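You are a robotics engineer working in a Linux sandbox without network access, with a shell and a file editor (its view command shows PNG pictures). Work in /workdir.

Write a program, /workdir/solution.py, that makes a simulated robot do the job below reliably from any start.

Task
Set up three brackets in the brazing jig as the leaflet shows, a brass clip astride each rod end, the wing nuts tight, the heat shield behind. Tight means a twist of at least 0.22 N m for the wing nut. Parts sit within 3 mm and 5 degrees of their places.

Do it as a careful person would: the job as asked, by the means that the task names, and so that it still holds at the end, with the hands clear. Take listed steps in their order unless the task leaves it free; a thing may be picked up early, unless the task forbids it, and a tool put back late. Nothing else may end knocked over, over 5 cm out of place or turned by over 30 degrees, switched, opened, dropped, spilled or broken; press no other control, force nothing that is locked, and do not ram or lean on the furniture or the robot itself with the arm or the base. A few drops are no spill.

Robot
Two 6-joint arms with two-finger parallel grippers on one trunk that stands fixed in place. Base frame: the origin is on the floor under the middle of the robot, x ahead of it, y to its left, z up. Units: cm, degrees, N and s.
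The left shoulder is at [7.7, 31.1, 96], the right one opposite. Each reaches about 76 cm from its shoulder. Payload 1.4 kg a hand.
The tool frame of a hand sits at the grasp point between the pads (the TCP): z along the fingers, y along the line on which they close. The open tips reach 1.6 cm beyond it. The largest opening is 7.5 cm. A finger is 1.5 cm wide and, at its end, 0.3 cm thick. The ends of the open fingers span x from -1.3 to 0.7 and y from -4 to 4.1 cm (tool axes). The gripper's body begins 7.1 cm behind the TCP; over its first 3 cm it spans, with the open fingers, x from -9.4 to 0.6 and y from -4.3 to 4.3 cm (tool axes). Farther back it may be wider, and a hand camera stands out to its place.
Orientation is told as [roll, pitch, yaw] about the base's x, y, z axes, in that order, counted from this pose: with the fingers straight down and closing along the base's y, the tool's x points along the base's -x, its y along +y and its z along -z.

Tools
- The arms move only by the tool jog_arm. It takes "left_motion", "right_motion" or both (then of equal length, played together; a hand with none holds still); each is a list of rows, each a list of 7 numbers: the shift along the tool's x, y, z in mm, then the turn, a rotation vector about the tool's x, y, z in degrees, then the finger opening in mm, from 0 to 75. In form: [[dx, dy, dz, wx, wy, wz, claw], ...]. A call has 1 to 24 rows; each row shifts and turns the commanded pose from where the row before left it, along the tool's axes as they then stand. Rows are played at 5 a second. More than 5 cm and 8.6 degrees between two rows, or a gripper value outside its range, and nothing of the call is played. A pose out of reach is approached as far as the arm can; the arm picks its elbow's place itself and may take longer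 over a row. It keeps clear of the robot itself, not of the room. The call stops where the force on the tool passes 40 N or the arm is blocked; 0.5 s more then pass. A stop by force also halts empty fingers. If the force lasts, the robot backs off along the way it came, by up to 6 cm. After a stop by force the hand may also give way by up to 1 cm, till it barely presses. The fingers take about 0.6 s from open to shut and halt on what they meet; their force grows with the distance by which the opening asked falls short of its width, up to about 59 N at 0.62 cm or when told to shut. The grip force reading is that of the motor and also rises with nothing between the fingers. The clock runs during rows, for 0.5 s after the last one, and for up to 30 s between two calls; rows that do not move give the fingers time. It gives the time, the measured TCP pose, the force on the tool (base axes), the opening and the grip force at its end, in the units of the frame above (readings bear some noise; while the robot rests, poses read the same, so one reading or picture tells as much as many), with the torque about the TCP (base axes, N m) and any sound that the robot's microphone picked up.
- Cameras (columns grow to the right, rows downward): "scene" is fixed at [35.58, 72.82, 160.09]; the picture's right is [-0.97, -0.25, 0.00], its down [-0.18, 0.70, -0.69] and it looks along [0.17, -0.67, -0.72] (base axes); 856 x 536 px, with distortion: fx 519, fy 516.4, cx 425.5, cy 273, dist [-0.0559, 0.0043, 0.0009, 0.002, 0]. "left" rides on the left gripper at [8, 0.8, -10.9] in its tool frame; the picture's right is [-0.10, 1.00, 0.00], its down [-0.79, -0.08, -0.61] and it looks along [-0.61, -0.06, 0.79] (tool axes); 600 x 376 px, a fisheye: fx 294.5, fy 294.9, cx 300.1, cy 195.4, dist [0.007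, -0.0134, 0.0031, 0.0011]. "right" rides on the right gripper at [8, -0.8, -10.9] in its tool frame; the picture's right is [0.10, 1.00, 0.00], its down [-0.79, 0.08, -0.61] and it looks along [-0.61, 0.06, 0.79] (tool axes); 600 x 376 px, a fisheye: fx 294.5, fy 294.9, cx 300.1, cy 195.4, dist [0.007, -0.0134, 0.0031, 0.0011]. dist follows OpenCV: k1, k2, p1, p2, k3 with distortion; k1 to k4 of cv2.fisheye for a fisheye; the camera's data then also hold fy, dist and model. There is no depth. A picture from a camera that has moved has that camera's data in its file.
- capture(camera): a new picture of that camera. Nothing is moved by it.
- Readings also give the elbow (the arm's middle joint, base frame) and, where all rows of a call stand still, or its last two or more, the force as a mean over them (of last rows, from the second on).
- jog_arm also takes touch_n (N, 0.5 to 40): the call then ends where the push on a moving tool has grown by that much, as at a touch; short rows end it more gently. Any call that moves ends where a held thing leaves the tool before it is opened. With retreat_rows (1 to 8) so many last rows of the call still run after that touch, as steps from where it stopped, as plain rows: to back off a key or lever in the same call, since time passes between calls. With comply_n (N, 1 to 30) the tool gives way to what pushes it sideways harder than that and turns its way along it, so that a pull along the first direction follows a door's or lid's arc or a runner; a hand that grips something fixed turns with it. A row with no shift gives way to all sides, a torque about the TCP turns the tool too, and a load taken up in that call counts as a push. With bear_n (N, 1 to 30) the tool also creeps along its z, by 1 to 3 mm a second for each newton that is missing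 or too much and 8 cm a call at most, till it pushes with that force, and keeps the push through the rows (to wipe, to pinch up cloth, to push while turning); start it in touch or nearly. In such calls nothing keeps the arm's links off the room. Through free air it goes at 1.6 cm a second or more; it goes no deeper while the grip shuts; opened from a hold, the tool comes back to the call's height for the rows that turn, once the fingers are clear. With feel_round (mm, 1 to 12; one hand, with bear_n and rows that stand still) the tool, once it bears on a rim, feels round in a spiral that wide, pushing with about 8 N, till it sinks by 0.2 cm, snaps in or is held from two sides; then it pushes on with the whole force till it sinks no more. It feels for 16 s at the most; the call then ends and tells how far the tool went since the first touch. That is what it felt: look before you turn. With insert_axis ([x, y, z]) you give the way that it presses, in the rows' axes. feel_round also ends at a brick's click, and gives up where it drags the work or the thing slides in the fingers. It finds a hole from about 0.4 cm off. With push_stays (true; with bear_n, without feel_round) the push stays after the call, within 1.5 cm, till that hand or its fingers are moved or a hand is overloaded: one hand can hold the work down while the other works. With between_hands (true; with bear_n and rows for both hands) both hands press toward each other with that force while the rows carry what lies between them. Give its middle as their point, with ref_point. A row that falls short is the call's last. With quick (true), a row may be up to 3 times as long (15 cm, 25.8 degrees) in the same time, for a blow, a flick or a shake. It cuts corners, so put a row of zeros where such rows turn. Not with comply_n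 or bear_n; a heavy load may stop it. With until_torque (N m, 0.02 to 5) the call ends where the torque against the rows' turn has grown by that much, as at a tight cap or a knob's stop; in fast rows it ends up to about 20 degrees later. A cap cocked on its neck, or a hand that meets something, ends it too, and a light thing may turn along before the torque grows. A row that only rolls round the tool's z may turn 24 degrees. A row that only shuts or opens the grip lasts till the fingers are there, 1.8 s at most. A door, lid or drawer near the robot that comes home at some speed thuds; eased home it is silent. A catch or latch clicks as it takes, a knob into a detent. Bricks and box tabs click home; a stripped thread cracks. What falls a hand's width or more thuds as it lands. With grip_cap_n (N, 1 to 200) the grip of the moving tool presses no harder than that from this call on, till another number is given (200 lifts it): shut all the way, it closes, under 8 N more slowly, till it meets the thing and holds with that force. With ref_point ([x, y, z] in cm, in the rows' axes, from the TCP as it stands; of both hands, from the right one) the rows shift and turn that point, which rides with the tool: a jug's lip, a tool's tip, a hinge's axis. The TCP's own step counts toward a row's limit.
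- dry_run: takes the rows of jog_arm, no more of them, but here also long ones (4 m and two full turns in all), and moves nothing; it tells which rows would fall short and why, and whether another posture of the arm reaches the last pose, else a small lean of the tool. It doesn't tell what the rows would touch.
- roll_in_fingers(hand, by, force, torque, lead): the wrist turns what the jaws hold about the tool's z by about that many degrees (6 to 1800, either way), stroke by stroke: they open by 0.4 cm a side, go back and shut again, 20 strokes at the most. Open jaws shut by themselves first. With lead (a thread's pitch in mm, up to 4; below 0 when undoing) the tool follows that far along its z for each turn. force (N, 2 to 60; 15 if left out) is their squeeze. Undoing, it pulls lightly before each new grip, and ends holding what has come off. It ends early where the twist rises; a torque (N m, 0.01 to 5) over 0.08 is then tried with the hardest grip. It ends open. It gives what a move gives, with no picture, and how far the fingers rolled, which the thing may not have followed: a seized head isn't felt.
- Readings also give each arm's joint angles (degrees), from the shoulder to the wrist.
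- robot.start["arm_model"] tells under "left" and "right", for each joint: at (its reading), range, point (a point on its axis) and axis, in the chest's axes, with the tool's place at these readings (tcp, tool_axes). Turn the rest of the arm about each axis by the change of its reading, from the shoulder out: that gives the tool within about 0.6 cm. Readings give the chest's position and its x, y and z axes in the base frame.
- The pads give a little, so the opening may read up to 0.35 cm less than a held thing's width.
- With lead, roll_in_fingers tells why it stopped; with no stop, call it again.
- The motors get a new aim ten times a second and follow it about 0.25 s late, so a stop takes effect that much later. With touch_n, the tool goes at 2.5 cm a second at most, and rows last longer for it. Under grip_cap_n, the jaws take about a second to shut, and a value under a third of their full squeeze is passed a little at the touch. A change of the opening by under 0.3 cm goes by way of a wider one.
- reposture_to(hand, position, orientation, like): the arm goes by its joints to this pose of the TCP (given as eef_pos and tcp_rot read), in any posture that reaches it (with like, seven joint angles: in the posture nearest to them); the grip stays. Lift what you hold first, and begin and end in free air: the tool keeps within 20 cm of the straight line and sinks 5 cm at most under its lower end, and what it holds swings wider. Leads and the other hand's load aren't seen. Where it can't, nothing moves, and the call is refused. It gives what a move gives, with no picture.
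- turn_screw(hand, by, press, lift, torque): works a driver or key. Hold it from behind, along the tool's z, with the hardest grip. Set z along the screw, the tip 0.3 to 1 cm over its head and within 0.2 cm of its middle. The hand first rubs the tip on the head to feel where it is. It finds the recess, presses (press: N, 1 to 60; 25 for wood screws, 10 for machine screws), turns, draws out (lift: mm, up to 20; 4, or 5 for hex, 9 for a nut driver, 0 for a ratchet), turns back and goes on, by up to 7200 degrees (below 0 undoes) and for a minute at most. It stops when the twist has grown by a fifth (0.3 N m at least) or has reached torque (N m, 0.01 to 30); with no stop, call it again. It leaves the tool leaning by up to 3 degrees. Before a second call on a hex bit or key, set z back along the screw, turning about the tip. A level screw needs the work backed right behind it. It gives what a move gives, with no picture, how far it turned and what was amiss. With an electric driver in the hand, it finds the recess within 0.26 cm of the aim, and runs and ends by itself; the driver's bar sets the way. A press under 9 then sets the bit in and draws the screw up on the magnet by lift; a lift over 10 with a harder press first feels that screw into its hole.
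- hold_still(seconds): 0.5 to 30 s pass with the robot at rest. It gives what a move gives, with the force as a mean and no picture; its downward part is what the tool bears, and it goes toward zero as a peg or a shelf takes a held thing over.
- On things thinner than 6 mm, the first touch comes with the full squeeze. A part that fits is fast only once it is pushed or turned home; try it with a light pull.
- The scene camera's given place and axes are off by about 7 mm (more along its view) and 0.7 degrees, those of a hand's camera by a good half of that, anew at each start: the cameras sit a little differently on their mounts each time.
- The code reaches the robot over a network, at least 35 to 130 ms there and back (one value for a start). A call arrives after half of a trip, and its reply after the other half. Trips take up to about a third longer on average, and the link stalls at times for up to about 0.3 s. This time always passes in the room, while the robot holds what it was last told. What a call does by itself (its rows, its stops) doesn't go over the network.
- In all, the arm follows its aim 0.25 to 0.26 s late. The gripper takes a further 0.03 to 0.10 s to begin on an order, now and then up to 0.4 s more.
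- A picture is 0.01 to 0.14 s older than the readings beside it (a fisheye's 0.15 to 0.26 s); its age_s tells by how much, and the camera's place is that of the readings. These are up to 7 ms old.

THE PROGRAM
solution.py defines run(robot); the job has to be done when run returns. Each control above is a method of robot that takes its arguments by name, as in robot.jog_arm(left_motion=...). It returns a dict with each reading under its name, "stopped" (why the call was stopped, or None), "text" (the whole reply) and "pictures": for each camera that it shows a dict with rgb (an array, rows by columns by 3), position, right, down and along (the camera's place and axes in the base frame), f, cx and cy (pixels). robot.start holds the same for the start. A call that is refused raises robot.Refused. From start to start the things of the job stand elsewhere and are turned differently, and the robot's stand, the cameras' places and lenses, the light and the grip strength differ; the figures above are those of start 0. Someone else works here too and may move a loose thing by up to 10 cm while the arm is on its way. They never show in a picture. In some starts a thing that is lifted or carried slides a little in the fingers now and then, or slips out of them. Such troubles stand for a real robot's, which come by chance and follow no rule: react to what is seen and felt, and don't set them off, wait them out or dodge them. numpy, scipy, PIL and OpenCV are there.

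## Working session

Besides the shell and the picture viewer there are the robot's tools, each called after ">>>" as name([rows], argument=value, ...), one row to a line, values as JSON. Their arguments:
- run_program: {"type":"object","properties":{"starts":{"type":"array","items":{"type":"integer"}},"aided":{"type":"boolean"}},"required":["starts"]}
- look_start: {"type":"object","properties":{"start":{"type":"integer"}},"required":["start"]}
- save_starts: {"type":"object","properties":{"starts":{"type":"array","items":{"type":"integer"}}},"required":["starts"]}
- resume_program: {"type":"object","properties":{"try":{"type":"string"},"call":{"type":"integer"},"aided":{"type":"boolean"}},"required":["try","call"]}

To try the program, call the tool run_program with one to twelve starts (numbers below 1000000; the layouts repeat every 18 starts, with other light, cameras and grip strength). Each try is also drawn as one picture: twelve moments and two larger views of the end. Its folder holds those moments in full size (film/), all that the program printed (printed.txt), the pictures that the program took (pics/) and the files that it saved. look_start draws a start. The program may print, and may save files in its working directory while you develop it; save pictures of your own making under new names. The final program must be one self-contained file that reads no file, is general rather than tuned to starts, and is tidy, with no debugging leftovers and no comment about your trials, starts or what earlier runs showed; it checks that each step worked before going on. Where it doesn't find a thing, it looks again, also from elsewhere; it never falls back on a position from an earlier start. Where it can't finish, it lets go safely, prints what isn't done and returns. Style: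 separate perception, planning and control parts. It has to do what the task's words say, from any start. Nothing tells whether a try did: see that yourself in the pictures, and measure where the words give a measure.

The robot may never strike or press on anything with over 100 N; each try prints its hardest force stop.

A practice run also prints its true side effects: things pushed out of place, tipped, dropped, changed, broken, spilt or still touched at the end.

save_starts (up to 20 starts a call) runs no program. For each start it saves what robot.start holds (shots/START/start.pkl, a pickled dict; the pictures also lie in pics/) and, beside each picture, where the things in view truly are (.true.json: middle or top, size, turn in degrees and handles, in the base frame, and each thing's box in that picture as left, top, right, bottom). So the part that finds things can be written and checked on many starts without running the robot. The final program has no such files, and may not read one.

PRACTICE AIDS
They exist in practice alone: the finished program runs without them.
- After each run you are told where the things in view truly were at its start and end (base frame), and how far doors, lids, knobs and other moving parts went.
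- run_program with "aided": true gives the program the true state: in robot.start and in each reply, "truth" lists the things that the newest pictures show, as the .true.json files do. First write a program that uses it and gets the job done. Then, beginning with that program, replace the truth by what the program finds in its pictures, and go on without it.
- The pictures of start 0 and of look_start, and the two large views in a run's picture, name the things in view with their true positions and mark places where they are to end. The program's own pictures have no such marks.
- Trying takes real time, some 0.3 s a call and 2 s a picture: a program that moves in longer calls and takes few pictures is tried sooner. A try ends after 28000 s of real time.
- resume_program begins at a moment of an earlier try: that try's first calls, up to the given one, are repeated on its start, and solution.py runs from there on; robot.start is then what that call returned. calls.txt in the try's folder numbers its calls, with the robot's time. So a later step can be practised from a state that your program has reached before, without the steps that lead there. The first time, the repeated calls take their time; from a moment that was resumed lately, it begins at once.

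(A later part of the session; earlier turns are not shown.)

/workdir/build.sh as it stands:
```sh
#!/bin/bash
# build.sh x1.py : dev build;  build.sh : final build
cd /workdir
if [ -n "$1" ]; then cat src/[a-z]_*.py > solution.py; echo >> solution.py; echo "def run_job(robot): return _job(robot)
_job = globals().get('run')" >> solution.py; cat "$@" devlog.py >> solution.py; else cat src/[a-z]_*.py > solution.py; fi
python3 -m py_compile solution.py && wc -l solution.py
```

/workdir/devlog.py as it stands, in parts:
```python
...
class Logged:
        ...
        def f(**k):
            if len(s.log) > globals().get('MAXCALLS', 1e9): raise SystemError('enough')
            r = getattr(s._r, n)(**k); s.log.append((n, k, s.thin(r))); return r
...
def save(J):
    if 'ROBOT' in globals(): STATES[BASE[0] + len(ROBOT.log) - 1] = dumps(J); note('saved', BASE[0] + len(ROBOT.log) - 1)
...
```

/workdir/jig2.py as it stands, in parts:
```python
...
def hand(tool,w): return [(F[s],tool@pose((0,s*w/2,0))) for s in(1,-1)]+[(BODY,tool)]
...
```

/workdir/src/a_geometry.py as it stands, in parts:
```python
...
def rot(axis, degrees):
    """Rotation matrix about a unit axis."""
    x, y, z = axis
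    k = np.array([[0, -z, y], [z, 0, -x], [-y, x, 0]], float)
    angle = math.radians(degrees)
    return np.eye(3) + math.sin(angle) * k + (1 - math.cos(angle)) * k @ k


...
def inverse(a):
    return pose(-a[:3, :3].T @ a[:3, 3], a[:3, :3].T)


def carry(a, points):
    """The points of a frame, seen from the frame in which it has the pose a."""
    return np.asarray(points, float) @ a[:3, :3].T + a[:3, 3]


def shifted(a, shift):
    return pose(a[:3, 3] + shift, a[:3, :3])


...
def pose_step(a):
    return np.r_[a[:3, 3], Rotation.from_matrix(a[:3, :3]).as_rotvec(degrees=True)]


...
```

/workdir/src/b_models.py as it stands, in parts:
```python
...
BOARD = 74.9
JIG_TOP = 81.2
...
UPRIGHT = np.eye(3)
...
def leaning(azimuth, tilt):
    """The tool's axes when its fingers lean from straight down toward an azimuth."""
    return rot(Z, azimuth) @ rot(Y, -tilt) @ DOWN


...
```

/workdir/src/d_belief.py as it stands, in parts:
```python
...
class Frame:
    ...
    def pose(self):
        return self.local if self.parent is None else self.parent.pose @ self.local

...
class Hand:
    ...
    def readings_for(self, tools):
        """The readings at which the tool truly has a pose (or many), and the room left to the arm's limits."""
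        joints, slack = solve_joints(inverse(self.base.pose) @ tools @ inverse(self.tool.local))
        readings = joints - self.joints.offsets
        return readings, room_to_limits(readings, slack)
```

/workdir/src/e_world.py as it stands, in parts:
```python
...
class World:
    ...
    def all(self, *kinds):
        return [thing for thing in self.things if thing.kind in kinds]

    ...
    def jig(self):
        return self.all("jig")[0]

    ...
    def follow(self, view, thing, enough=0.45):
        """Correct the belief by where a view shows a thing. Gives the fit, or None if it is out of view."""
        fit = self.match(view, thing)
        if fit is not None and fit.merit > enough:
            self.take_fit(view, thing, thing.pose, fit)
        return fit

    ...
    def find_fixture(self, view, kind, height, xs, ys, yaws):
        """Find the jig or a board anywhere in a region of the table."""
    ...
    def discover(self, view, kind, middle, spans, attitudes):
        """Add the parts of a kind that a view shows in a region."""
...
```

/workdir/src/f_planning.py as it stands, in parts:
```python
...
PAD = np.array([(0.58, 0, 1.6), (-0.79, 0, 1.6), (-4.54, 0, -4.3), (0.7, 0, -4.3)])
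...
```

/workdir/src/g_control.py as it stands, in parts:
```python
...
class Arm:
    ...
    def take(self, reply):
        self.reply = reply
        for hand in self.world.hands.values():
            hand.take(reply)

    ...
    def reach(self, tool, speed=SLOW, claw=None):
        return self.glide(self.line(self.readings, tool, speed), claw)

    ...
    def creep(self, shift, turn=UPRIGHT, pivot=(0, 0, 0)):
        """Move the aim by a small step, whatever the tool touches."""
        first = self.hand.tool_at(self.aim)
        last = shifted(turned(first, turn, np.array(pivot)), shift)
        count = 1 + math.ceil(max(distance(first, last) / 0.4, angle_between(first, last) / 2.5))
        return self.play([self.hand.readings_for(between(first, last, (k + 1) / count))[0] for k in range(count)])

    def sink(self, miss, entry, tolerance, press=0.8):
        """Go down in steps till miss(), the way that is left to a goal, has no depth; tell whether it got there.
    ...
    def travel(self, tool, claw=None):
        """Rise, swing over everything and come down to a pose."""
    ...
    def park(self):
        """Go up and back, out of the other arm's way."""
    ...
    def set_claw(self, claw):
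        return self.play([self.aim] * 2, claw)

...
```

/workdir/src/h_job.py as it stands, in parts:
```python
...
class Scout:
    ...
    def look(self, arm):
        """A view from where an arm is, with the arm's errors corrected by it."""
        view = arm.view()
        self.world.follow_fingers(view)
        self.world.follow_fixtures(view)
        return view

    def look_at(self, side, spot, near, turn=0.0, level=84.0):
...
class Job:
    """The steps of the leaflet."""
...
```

```bash
cd /workdir; cat > x7.py <<'E'
def edge_grasp(g,alpha,flip,lean,m=.3):
    R=rot(Y,-lean)@rot(X,alpha)@leaning(90*flip,0);c=rot(Y,-lean)@X;f=rot(Y,-lean)@-Z
    t=math.radians(lean);w=1.2/math.cos(t)+m*math.tan(t)
    pad=PAD@R.T;low=pad[(pad@f).argmax()]
    return pose(np.array([.6,g,7.6])+m*f-w/2*c-low+Y*low[1]-Y*1.6*R[1,2],R),w
def main(robot):
    J=Job(robot);W=J.world;S=J.scout
    for arm in J.arms.values(): arm.park()
    S.find_fixture("left","jig",np.array([50.0,0.0,JIG_TOP]),JIG_TOP,(-18,18),[0]);S.look_at('left',W.jig.centre,26,0,91.)
    b=W.jig.pose[:3,3]+(-5,34,BOARD-JIG_TOP);S.find_fixture('left','sheet board',b,BOARD,(b[1]-12,b[1]+12),[-4,0,4])
    B=W.all('sheet board')[0];sh=W.all('shield')[0]
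    for a in (8,-1):
        v=S.look_at('left',carry(B.pose,a*X),20);W.discover(v,'sheet',carry(B.pose,a*X),(9,12),[UPRIGHT])
    arm=J.arms['left'];save(J);print(sh.centre,arm.hand.base.pose[:3,3])
    for lean,flip in itertools.product(range(30,60,2),(1,-1)):
        G,w=edge_grasp(0,0,flip,lean)
        if min(arm.hand.readings_for(shifted(sh.pose@G,h*Z))[1] for h in (0,3))>1: break
    print(lean,flip,w)
    arm.travel(shifted(sh.pose@G,2.5*Z),w+2);f=W.follow(S.look(arm),sh);print(f and f.merit)
    arm.reach(shifted(sh.pose@G,1.1*Z));W.follow(S.look(arm),sh)
    arm.sink(lambda:carry(sh.pose@G,PAD[0])-carry(arm.tool,PAD[0]),.15,.15,.4);save(J)
    say=lambda s:print(s,arm.hand.opening,arm.reply['left_grip_force'],pose_step(inverse(sh.pose@G)@arm.tool),arm.reply['stopped'] or '',arm.reply.get('sound') or '')
    say('at');arm.set_claw(.9);say('shut');S.look(arm);say('wait')
    for k in range(4): arm.creep(1.0*Z);say('up')
    S.look(arm);say('wait');arm.take(robot.hold_still(seconds=10));S.look(arm);say('wait')
E
./build.sh x7.py
```

```text
1841 solution.py
```

>>> run_program(starts=[10])

```text
start 10: the program ran to its end; ended at 65 s after 38 calls; force stops 0; side effects: heat shield is still touched; picture: runs/025_start10/film.png
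truly, at the start (base frame, cm): sheet offcut middle [50.6, 33.6, 75.9], turned -89.0 degrees; bent rod middle [67.5, -30.4, 76.2], turned -89.0 degrees; clamp strap middle [43.0, -19.1, 74.7], turned 42.0 degrees; brass clip middle [50.9, 24.3, 75.3], turned -91.0 degrees; brass clip middle [50.9, 19.5, 75.3], turned -98.0 degrees; sheet offcut middle [58.5, 33.5, 75.9], turned -94.0 degrees; bent rod middle [67.5, -38.6, 76.2], turned -92.0 degrees; clamp strap middle [48.3, -53.2, 75.2], turned 38.0 degrees; sheet offcut middle [66.6, 33.4, 75.9], turned -90.0 degrees; bent rod middle [67.5, -46.8, 76.2], turned -88.0 degrees; clamp strap middle [56.8, -42.9, 75.6], turned 128.0 degrees; heat shield middle [75.0, 28.2, 78.7], turned -91.0 degrees; wing nut middle [47.6, -31.1, 75.9], turned -90.0 degrees; wing nut middle [47.6, -38.6, 75.9], turned -70.0 degrees; wing nut middle [45.7, -46.1, 75.9], turned -130.0 degrees; rod board middle [60.1, -38.6, 74.9], turned -90.0 degrees
truly, at the end (base frame, cm): sheet offcut middle [50.1, 33.6, 76.1], turned -88.0 degrees; bent rod middle [67.5, -30.4, 76.2], turned -89.0 degrees; clamp strap middle [43.0, -19.1, 74.7], turned 42.0 degrees; brass clip middle [50.6, 24.3, 75.5], turned -90.0 degrees; brass clip middle [50.6, 19.5, 75.5], turned -98.0 degrees; sheet offcut middle [58.1, 33.6, 76.5], turned -93.0 degrees; bent rod middle [67.5, -38.6, 76.2], turned -92.0 degrees; clamp strap middle [48.3, -53.2, 75.2], turned 38.0 degrees; brass clip middle [58.0, 24.3, 75.9], turned -84.0 degrees; brass clip middle [58.1, 19.4, 75.9], turned -91.0 degrees; sheet offcut middle [66.1, 33.5, 76.8], turned -89.0 degrees; bent rod middle [67.5, -46.8, 76.2], turned -88.0 degrees; clamp strap middle [56.8, -42.9, 75.6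], turned 128.0 degrees; brass clip middle [65.6, 24.2, 76.2], turned -77.0 degrees; brass clip middle [65.6, 19.4, 76.2], turned -84.0 degrees; heat shield middle [74.1, 28.3, 80.2], turned -90.0 degrees
[75.05 27.66 78.71] [ 6.3  29.8  96.14]
42 1 1.8848804888170032
0.8594117433894488
at 3.91 0.0 [-0.03  0.28  0.13 -0.35 -0.02 -0.03]  
shut 1.67 49.4 [ 0.07  0.09 -0.09 -0.24  0.28 -0.17]  
wait 1.67 48.8 [-0.01  0.32 -0.21 -0.55 -0.08 -0.26]  
up 1.63 47.5 [ 0.01  0.17 -0.46 -0.8  -0.19 -0.27]  
up 1.53 41.3 [-0.15  0.17 -1.06 -2.49 -0.47 -0.5 ]  
up 1.5 39.8 [-0.12 -0.03 -1.55 -3.05 -0.45 -0.5 ]  
up 1.43 57.0 [-0.08 -0.41 -2.3  -3.6  -0.42 -0.51]  
wait 1.43 56.8 [ 0.37 -0.03 -1.65 -5.4   1.47 -0.29]  
wait 1.39 56.9 [-0.1   0.14 -1.4  -5.44  1.61  0.14]  
real 107 cpu 10 calls 39
```

```bash
cd /workdir; ls; wc -l src/*.py
```

```text
__pycache__
anyfit.py
ba0.py
bak
build.sh
cal.pkl
cams0.pkl
ctl.pkl
dev.py
devlog.py
e1.py
e2.py
e3.py
e4.py
ed.py
fing.pkl
fing.py
jig1.pkl
jig2.py
jig3.pkl
jig3.py
jigfit.py
jigs.pkl
k0.py
k1.py
kin.py
kin2.py
kin3.py
leaf.py
lib0.py
looks.py
mkstate.py
mont.py
notes.py
partfit.py
partfit2.py
parts.py
pf.pkl
pf2.pkl
pics
pv.py
rp.py
runs
shots
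sim0.py
solution.py
src
start0
t.py
t1.py
t10.py
t11.py
t12.py
t13.py
t14.py
t15.py
t2.py
t3.py
t4.py
t5.py
t6.py
t7.py
t8.py
t9.py
v
x1.py
x2.py
x3.py
x4.py
x5.py
x6.py
x6_strokes.py
x7.py
  225 src/a_geometry.py
  186 src/b_models.py
  251 src/c_vision.py
  166 src/d_belief.py
  318 src/e_world.py
  246 src/f_planning.py
  158 src/g_control.py
  212 src/h_job.py
 1762 total
```

```bash
cd /workdir; cat src/a_geometry.py src/b_models.py
```

```text
import collections
import copy
import functools
import itertools
import math

import cv2
import numpy as np
from scipy.optimize import linprog
from scipy.spatial import ConvexHull
from scipy.spatial.transform import Rotation

# =============================================================================
# Geometry (cm and degrees; a pose is a 4 x 4 matrix)
# =============================================================================

X, Y, Z = np.eye(3)


def rot(axis, degrees):
    """Rotation matrix about a unit axis."""
    x, y, z = axis
    k = np.array([[0, -z, y], [z, 0, -x], [-y, x, 0]], float)
    angle = math.radians(degrees)
    return np.eye(3) + math.sin(angle) * k + (1 - math.cos(angle)) * k @ k


def pose(place=(0, 0, 0), turn=None):
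    out = np.eye(4)
    out[:3, 3] = place
    if turn is not None:
        out[:3, :3] = turn
    return out


def flat_pose(x, y, z, yaw=0.0):
    return pose((x, y, z), rot(Z, yaw))


def inverse(a):
    return pose(-a[:3, :3].T @ a[:3, 3], a[:3, :3].T)


def carry(a, points):
    """The points of a frame, seen from the frame in which it has the pose a."""
    return np.asarray(points, float) @ a[:3, :3].T + a[:3, 3]


def shifted(a, shift):
    return pose(a[:3, 3] + shift, a[:3, :3])


def turned(a, turn, pivot):
    """The pose a after a turn about a point, both given in the outer frame."""
    return pose(pivot + turn @ (a[:3, 3] - pivot), turn @ a[:3, :3])


def step_pose(step):
    """Pose from a shift and a rotation vector in degrees."""
    angle = np.linalg.norm(step[3:])
    return pose(step[:3], rot(np.asarray(step[3:]) / angle, angle) if angle > 1e-9 else None)


def pose_step(a):
    return np.r_[a[:3, 3], Rotation.from_matrix(a[:3, :3]).as_rotvec(degrees=True)]


def adjoint(a):
    """Takes a small step in the axes of a pose to the same motion in the axes of the outer frame."""
    out = np.zeros((6, 6))
    out[:3, :3] = out[3:, 3:] = a[:3, :3]
    out[:3, 3:] = np.radians(np.cross(a[:3, 3], a[:3, :3].T).T)
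    return out


def between(a, b, share):
    """The pose at a share of the straight way from a to b."""
    return a @ step_pose(pose_step(inverse(a) @ b) * share)


def distance(a, b):
    return float(np.linalg.norm(a[:3, 3] - b[:3, 3]))


def angle_between(a, b):
    return math.degrees(math.acos(np.clip((np.trace(a[:3, :3].T @ b[:3, :3]) - 1) / 2, -1, 1)))


def yaw_of(a):
    return math.degrees(math.atan2(a[1, 0], a[0, 0]))


def tilt_of(a):
    return math.degrees(math.acos(np.clip(a[2, 2], -1, 1)))


def wrap(degrees, period=360.0):
    return (degrees + period / 2) % period - period / 2


def unit(v):
    v = np.asarray(v, float)
    return v / np.maximum(np.linalg.norm(v, axis=-1, keepdims=True), 1e-12)


def box(xs, ys, zs):
    return np.array(list(itertools.product(xs, ys, zs)), float)


def grid(spans, step):
    """Shifts that fill a box with the given half widths."""
    return box(*(np.arange(-round(span / step), round(span / step) + 1) * step for span in spans))


def prism(outline, low, high):
    return np.array([(x, y, z) for z in (low, high) for x, y in outline], float)


def arc(x, y, radius, first=0.0, last=360.0, count=25):
    angles = np.radians(np.linspace(first, last, count))
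    return np.c_[x + radius * np.cos(angles), y + radius * np.sin(angles)]


def lathe(x, y, profile):
    """Points of a round upright body; the profile lists (radius, height)."""
    return np.array([(u, v, z) for radius, z in profile for u, v in arc(x, y, radius)[:-1]])


class Shape:
    """A rigid body made of convex pieces, with points along the edges that a camera may see."""

    def __init__(self, spacing=0.25):
        self.spacing = spacing
        self.pieces = []
        self._edges = []

    def add(self, points, shade=0, edges=True, keep=None, crease=32.0):
        """Add a convex piece. shade is -1 if it is darker than what lies round it."""
        hull = ConvexHull(points)
        corners = hull.points[hull.vertices]
        middle = (corners.min(0) + corners.max(0)) / 2
        planes = hull.equations[np.unique(hull.equations.round(5), axis=0, return_index=True)[1]]
        self.pieces.append((planes, middle, np.linalg.norm(corners - middle, axis=1).max(), corners))
        for face, (triangle, neighbours) in enumerate(zip(hull.simplices, hull.neighbors)):
            for k, other in enumerate(neighbours):
                one, two = hull.equations[face, :3], hull.equations[other, :3]
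                if edges and other > face and one @ two < 0.9999:
                    a, b = hull.points[np.delete(triangle, k)]
                    if keep is None or keep(a, b):
                        self._edges.append((a, b, one, two, one @ two < math.cos(math.radians(crease)), shade))
        return self

    def mark(self, line, normal):
        """Add a line that lies on a face, such as the rim of a hole."""
        normal = np.array(normal, float)
        self._edges += [(a, b, normal, normal, True, 0) for a, b in zip(line, line[1:])]
        return self

    def samples(self):
        """Points, tangents, the two faces' normals, whether sharp, shade and length of edge."""
        rows = []
        for a, b, one, two, sharp, shade in self._edges:
            length = np.linalg.norm(b - a)
            count = max(1, round(length / self.spacing))
            for share in (np.arange(count) + 0.5) / count:
                rows.append((a + share * (b - a), (b - a) / length, one, two, sharp, shade, length / count))
        return [np.array(column) for column in zip(*rows)]

    def corners(self):
        return np.concatenate([piece[3] for piece in self.pieces])

    def middle(self):
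        return (self.corners.min(0) + self.corners.max(0)) / 2

    def radius(self):
        return np.linalg.norm(self.corners - self.middle, axis=1).max()

    def balls(self):
        """The middles and radii of the pieces."""
        return np.array([piece[1] for piece in self.pieces]), np.array([piece[2] for piece in self.pieces])

    def hides(self, eye, points, slack=0.03):
        """Which of the points the body hides from the eye (all in its own frame)."""
        hidden = np.zeros(len(points), bool)
        lengths = np.linalg.norm(points - eye, axis=1)
        rays = (points - eye) / lengths[:, None]
        middles, radii = self.balls
        along = rays @ (middles - eye).T
        close = (((middles - eye) ** 2).sum(1) - along ** 2 < radii ** 2) & (along - radii < lengths[:, None])
        for index in np.flatnonzero(close.any(0)):
            planes, near = self.pieces[index][0], np.flatnonzero(close[:, index] & ~hidden)
            height = planes[:, :3] @ eye + planes[:, 3] + slack
            slope = rays[near] @ planes[:, :3].T
            reach = -height / np.where(np.abs(slope) < 1e-9, 1e-9, slope)
            enter = np.where(slope < -1e-9, reach, 0).max(1)
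            leave = np.where(slope >= -1e-9, reach, np.inf).min(1)
            hidden[near] = enter < np.minimum(leave, lengths[near] + 5 * min(slack, 0))
        return hidden

    def gap(self, points):
        """About how far each point lies outside the body; below zero inside."""
        gaps = np.full(len(points), np.inf)
        for planes, _, _, _ in self.pieces:
            gaps = np.minimum(gaps, (points @ planes[:, :3].T + planes[:, 3]).max(1))
        return gaps

    def columns(self, where, cell):
        """For each piece at a pose: the cells of a level grid that it covers, and its bottom and top there."""
        for planes, _, _, corners in self.pieces:
            corners, planes = carry(where, corners)[:, :2] / cell, planes @ inverse(where)
            low, high = np.ceil(corners.min(0)).astype(int), np.floor(corners.max(0)).astype(int)
            cells = np.mgrid[low[0]:high[0] + 1, low[1]:high[1] + 1].reshape(2, -1).T
            under = planes[:, 2] < -1e-6
            heights = -(cell * cells @ planes[:, :2].T + planes[:, 3]) / np.where(under, planes[:, 2], planes[:, 2] + 2e-6)
            bottom, top = heights[:, under].max(1), heights[:, ~under].min(1)
            yield cells[top > bottom], bottom[top > bottom], top[top > bottom]

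    def underside(self, where, cell=0.1):
        """Points of the body's lower faces at a pose."""
        return np.concatenate([np.c_[cells * cell, bottom] for cells, bottom, _ in self.columns(where, cell)])


# =============================================================================
# Models: the things of the job, the hand and the arm
# =============================================================================

TABLE = 74.0
BOARD = 74.9
JIG_TOP = 81.2
STATIONS = (11.5, 0.0, -11.5)
STUD_TOP = 3.7
FORK_X = 9.0
NEAREST = 17.0
IN_HOLDERS = flat_pose(13.0, 0, 0)


def ring(x, y, radius, z):
    return np.c_[arc(x, y, radius, count=17), np.full(17, z)]


def tube(a, b, radius):
    side = unit(np.cross(b - a, Z))
    section = arc(0, 0, radius, count=17)[:-1] @ np.array([side, Z])
    return np.r_[a + section, b + section]


def jig_shape():
    shape = Shape(0.3)
    shape.add(box((-10.78, 10.78), (-16.97, 16.97), (-0.8, 0)), keep=lambda a, b: min(a[2], b[2]) > -0.1)
    shape.add(box((-11.1, 11.1), (-17.5, 17.5), (TABLE - JIG_TOP, -0.8)), edges=False)
    shape.add(box((-10.5, 10.5), (-20.0, 20.0), (TABLE - JIG_TOP, TABLE - JIG_TOP + 0.6)), edges=False)
    for y in STATIONS:
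        shape.add(box((-7.97, -4.4), (y - 2.97, y + 4.17), (0, 0.76)))
        shape.add(box((-1.55, 6.4), (y - 2.57, y + 2.57), (0, 0.98)))
        shape.add([(u, v, z) for radius, z in ((2.02, 0.98), (2.02, 1.35), (1.88, 1.51))
                   for u, v in (*arc(3.02, y, radius, -90, 90, 13), (-1.55, y + radius), (-1.55, y - radius))], crease=60)
        shape.add(lathe(0, y, [(0.36, 1.51), (0.36, STUD_TOP - 0.08), (0.28, STUD_TOP)]), crease=80)
        for u, v, low, high in ((-7.38, 3.4, 0.76, 1.62), (-7.38, -0.8, 0.76, 1.62), (6.11, 0, 0.98, 2.1)):
            shape.add(lathe(u, y + v, [(0.27, low), (0.27, low + 0.58), (0.06, high)]), crease=80)
    for side in (1, -1):
        for face in (1, -1):
            shape.add([(FORK_X + face * x, side * y, z) for y in (9.42, 11.61)
                       for x, z in ((0.69, 0), (1.0, 0), (0.69, 2.1), (1.02, 2.74))], shade=-1, crease=170)
        shape.add(box((FORK_X - 1, FORK_X + 1), (side * 11.61, side * 11.84), (0, 1.93)), shade=-1, crease=170)
    return shape


def sheet_shape():
    shape = Shape().add(prism([(2.41, 4.9), (-2.41, 4.9), (-2.41, -3.16), (2.41, -4.93)], 0, 0.2), crease=170)
    return shape.mark(ring(-1.19, 3.47, 0.34, 0.2), Z).mark(ring(-1.19, -0.74, 0.34, 0.2), Z)


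def rod_shape():
    shape = Shape()
    bend = np.c_[arc(3.13, 0, 2.42, -90, 90, 11), np.full(11, 0.3)]
    for end in bend[[0, -1]]:
        shape.add(tube(end - 8.95 * X, end, 0.3), keep=lambda a, b: min(a[0], b[0]) < 0, crease=170)
    for a, b in zip(bend, bend[1:]):
        shape.add(tube(a, b, 0.3), keep=lambda p, q: np.linalg.norm(p - q) > 0.3, crease=170)
    return shape


def clip_shape():
    shape = Shape(0.12)
    for side in (1, -1):
        shape.add(box((-0.6, 0.6), (side * 0.36, side * 0.5), (0, 0.68)), keep=lambda a, b: min(a[2], b[2]) < 0.1)
    top = [(x, side * y, z) for x in (-0.6, 0.6) for side in (1, -1) for y, z in ((0.5, 0.68), (0.465, 0.78), (0.38, 0.82))]
    return shape.add(top, keep=lambda a, b: max(a[2], b[2]) > 0.7 or abs(a[1] - b[1]) > 0.1, crease=80)


def strap_shape():
    shape = Shape(0.2).add(box((-1, 1), (-3.19, 3.19), (0.39, 1.38)),
                           keep=lambda a, b: max(a[2], b[2]) > 1 or abs(a[1] - b[1]) > 1)
    for side in (1, -1):
        shape.add(box((-1, 1), (side * 2.82, side * 3.19), (0, 0.39)), keep=lambda a, b: min(a[2], b[2]) < 0.1)
    return shape.mark(ring(0, 0, 0.46, 1.38), Z).mark(ring(0, 0, 0.46, 0.39), -Z)


def nut_shape():
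    shape = Shape(0.15).add(lathe(0, 0, [(0.85, 0), (0.85, 1.03)])).mark(ring(0, 0, 0.34, 1.03), Z)
    wing = ((0.75, 0.1), (1.91, 1.19), (1.91, 1.76), (1.73, 2.04), (1.1, 2.04), (0.57, 1.03))
    for side in (1, -1):
        shape.add([(side * x, y, z) for y in (-0.19, 0.19) for x, z in wing], crease=170)
    return shape


def board_shape(blocks):
    shape = Shape(0.5).add(box((-16, 16), (-12, 12), (-0.8, 0)))
    for xs, ys, height in blocks:
        shape.add(box(xs, ys, (0, height)))
    return shape


def finger_shape(side):
    """One finger, with its pad in the plane y = 0 of the tool frame."""
    tip = box((-0.79, 0.58), (0.06 * side, 0.3 * side), (1.6,))
    knee, root = ([(far, 0.06 * side, z), (near, 0.06 * side, z), (near, thick * side, z), (far / 2, thick * side * 0.55, z)]
                  for far, near, thick, z in ((-2.7, 0.67, 0.77, -1.29), (-4.54, 0.7, 2.0, -4.3)))
    shape = Shape(0.2)
    for points in (np.r_[tip, knee], np.r_[knee, root]):
        shape.add(points, shade=-1, keep=lambda a, b: abs(a[2] - b[2]) > 0.01 or a[2] > 1, crease=170)
    return shape.add(np.r_[root, box((-7.5, 0.8), (0, 3.0 * side), (-7.1,))], edges=False)


SHAPES = {
    "jig": jig_shape(), "sheet": sheet_shape(), "rod": rod_shape(), "clip": clip_shape(),
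    "strap": strap_shape(), "nut": nut_shape(),
    "shield": Shape(0.4).add(box((-0.6, 0.6), (-11.5, 11.5), (0, 7.6))),
    "sheet board": board_shape([((13 + face * 0.65, 13 + face * 1.68), (y - 1.12, y + 1.12), 1.83)
                                for face in (1, -1) for y in (8, -8)]),
    "rod board": board_shape([((x - 0.48, x + 0.48), (-11.4, 11.4), 1.0) for x in (11.15, 2.5)]),
    "pedestal": Shape().add(box((-1.24, 1.24), (-3.57, 3.57), (-0.9, 0)), edges=False),
}
# Per part: how many, the period of its turn about the upright, and the ways in which it can lie.
UPRIGHT = np.eye(3)
KINDS = {
    "sheet": (3, 360, [UPRIGHT, rot(X, 180)]),
    "rod": (3, 360, [UPRIGHT]),
    "clip": (6, 180, [UPRIGHT, rot(X, 90), rot(Y, 90), rot(X, 180)]),
    "strap": (3, 180, [UPRIGHT, rot(Y, 90), rot(Y, 180)]),
    "nut": (3, 180, [UPRIGHT, rot(X, 180), rot(X, 110)]),
    "shield": (1, 180, [UPRIGHT, rot(Y, 90)]),
}
FINGERS = {side: finger_shape(side) for side in (1, -1)}
PALM = Shape().add(box((-9.4, 0.9), (-4.6, 4.6), (-16.0, -6.6)), edges=False)


def hand_bodies(tool, opening):
    return [(FINGERS[side], tool @ pose((0, side * opening / 2, 0))) for side in (1, -1)] + [(PALM, tool)]


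DOWN = np.diag([-1.0, 1.0, -1.0])
SHOULDERS = {"left": np.array([6.0, 30.0, 96.0]), "right": np.array([6.0, -30.0, 96.0])}
UPPER_ARM, FOREARM, ELBOW_BEND = 26.4, math.hypot(24.5, 6.0), math.degrees(math.atan2(6.0, 24.5))
WRIST_LINK, TOOL_OFFSET = 7.4, np.array([4.4, 0.0, 16.63])
JOINT_LIMITS = np.array([[-100, -40, 0, -88, -84, -118], [100, 100, 165, 88, 84, 118]])


def leaning(azimuth, tilt):
    """The tool's axes when its fingers lean from straight down toward an azimuth."""
    return rot(Z, azimuth) @ rot(Y, -tilt) @ DOWN


def links(joints):
    """The frames of shoulder, elbow, the two wrist joints and tool, seen from the arm's foot."""
    frames = [pose(turn=rot(Z, joints[0])) @ pose((2, 0, 0), rot(Y, joints[1]))]
    frames.append(frames[-1] @ pose((0, 0, UPPER_ARM), rot(Y, joints[2])))
    frames.append(frames[-1] @ pose((-6.0, 0, 24.5), rot(Y, joints[3])))
    frames.append(frames[-1] @ pose((0, 0, WRIST_LINK), rot(X, -joints[4]) @ rot(Z, joints[5])))
    return frames + [frames[-1] @ pose(TOOL_OFFSET)]


def tool_pose(joints):
    return links(joints)[-1]


def joint_twists(joints):
    """For each joint a column: the step, seen from the arm's foot, by which one degree moves the tool."""
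    shoulder, elbow, wrist, flange, _ = links(joints)
    points = np.array([np.zeros(3)] + [frame[:3, 3] for frame in (shoulder, elbow, wrist, flange, flange)])
    axes = np.array([Z, shoulder[:3, 1], elbow[:3, 1], wrist[:3, 1], -wrist[:3, 0], flange[:3, 2]])
    return np.c_[np.radians(np.cross(points, axes)), axes].T


def solve_joints(tools):
    """Joint angles for one tool pose or many, and how far the arm is from being stretched out."""
    turn = tools[..., :3, :3]
    wrist = tools[..., :3, 3] - turn @ TOOL_OFFSET
    swing = np.arctan2(wrist[..., 1], wrist[..., 0])
    c, s = np.cos(swing)[..., None], np.sin(swing)[..., None]
    out, across, up = c * turn[..., 0, :] + s * turn[..., 1, :], c * turn[..., 1, :] - s * turn[..., 0, :], turn[..., 2, :]
    pitch = np.arctan2(out[..., 2], up[..., 2]) % math.tau
    radius = np.hypot(wrist[..., 0], wrist[..., 1]) - 2 - WRIST_LINK * np.sin(pitch)
    height = wrist[..., 2] - WRIST_LINK * np.cos(pitch)
    reach = np.hypot(radius, height)
    elbow = np.arccos(np.clip((reach ** 2 - UPPER_ARM ** 2 - FOREARM ** 2) / (2 * UPPER_ARM * FOREARM), -1, 1))
    lift = np.arctan2(radius, height) - np.arctan2(FOREARM * np.sin(elbow), UPPER_ARM + FOREARM * np.cos(elbow))
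    elbow = elbow + math.radians(ELBOW_BEND)
    joints = [swing, lift, elbow, pitch - lift - elbow, np.arcsin(np.clip(across[..., 2], -1, 1)),
              np.arctan2(across[..., 0], across[..., 1])]
    return np.degrees(np.stack(joints, -1)), UPPER_ARM + FOREARM - reach


def room_to_limits(joints, slack):
    """Degrees to the nearest limit of a joint, below zero beyond it; 1 cm short of the stretched arm counts as 6."""
    return np.minimum(np.minimum(joints - JOINT_LIMITS[0], JOINT_LIMITS[1] - joints).min(-1), 6 * slack - 2)
```

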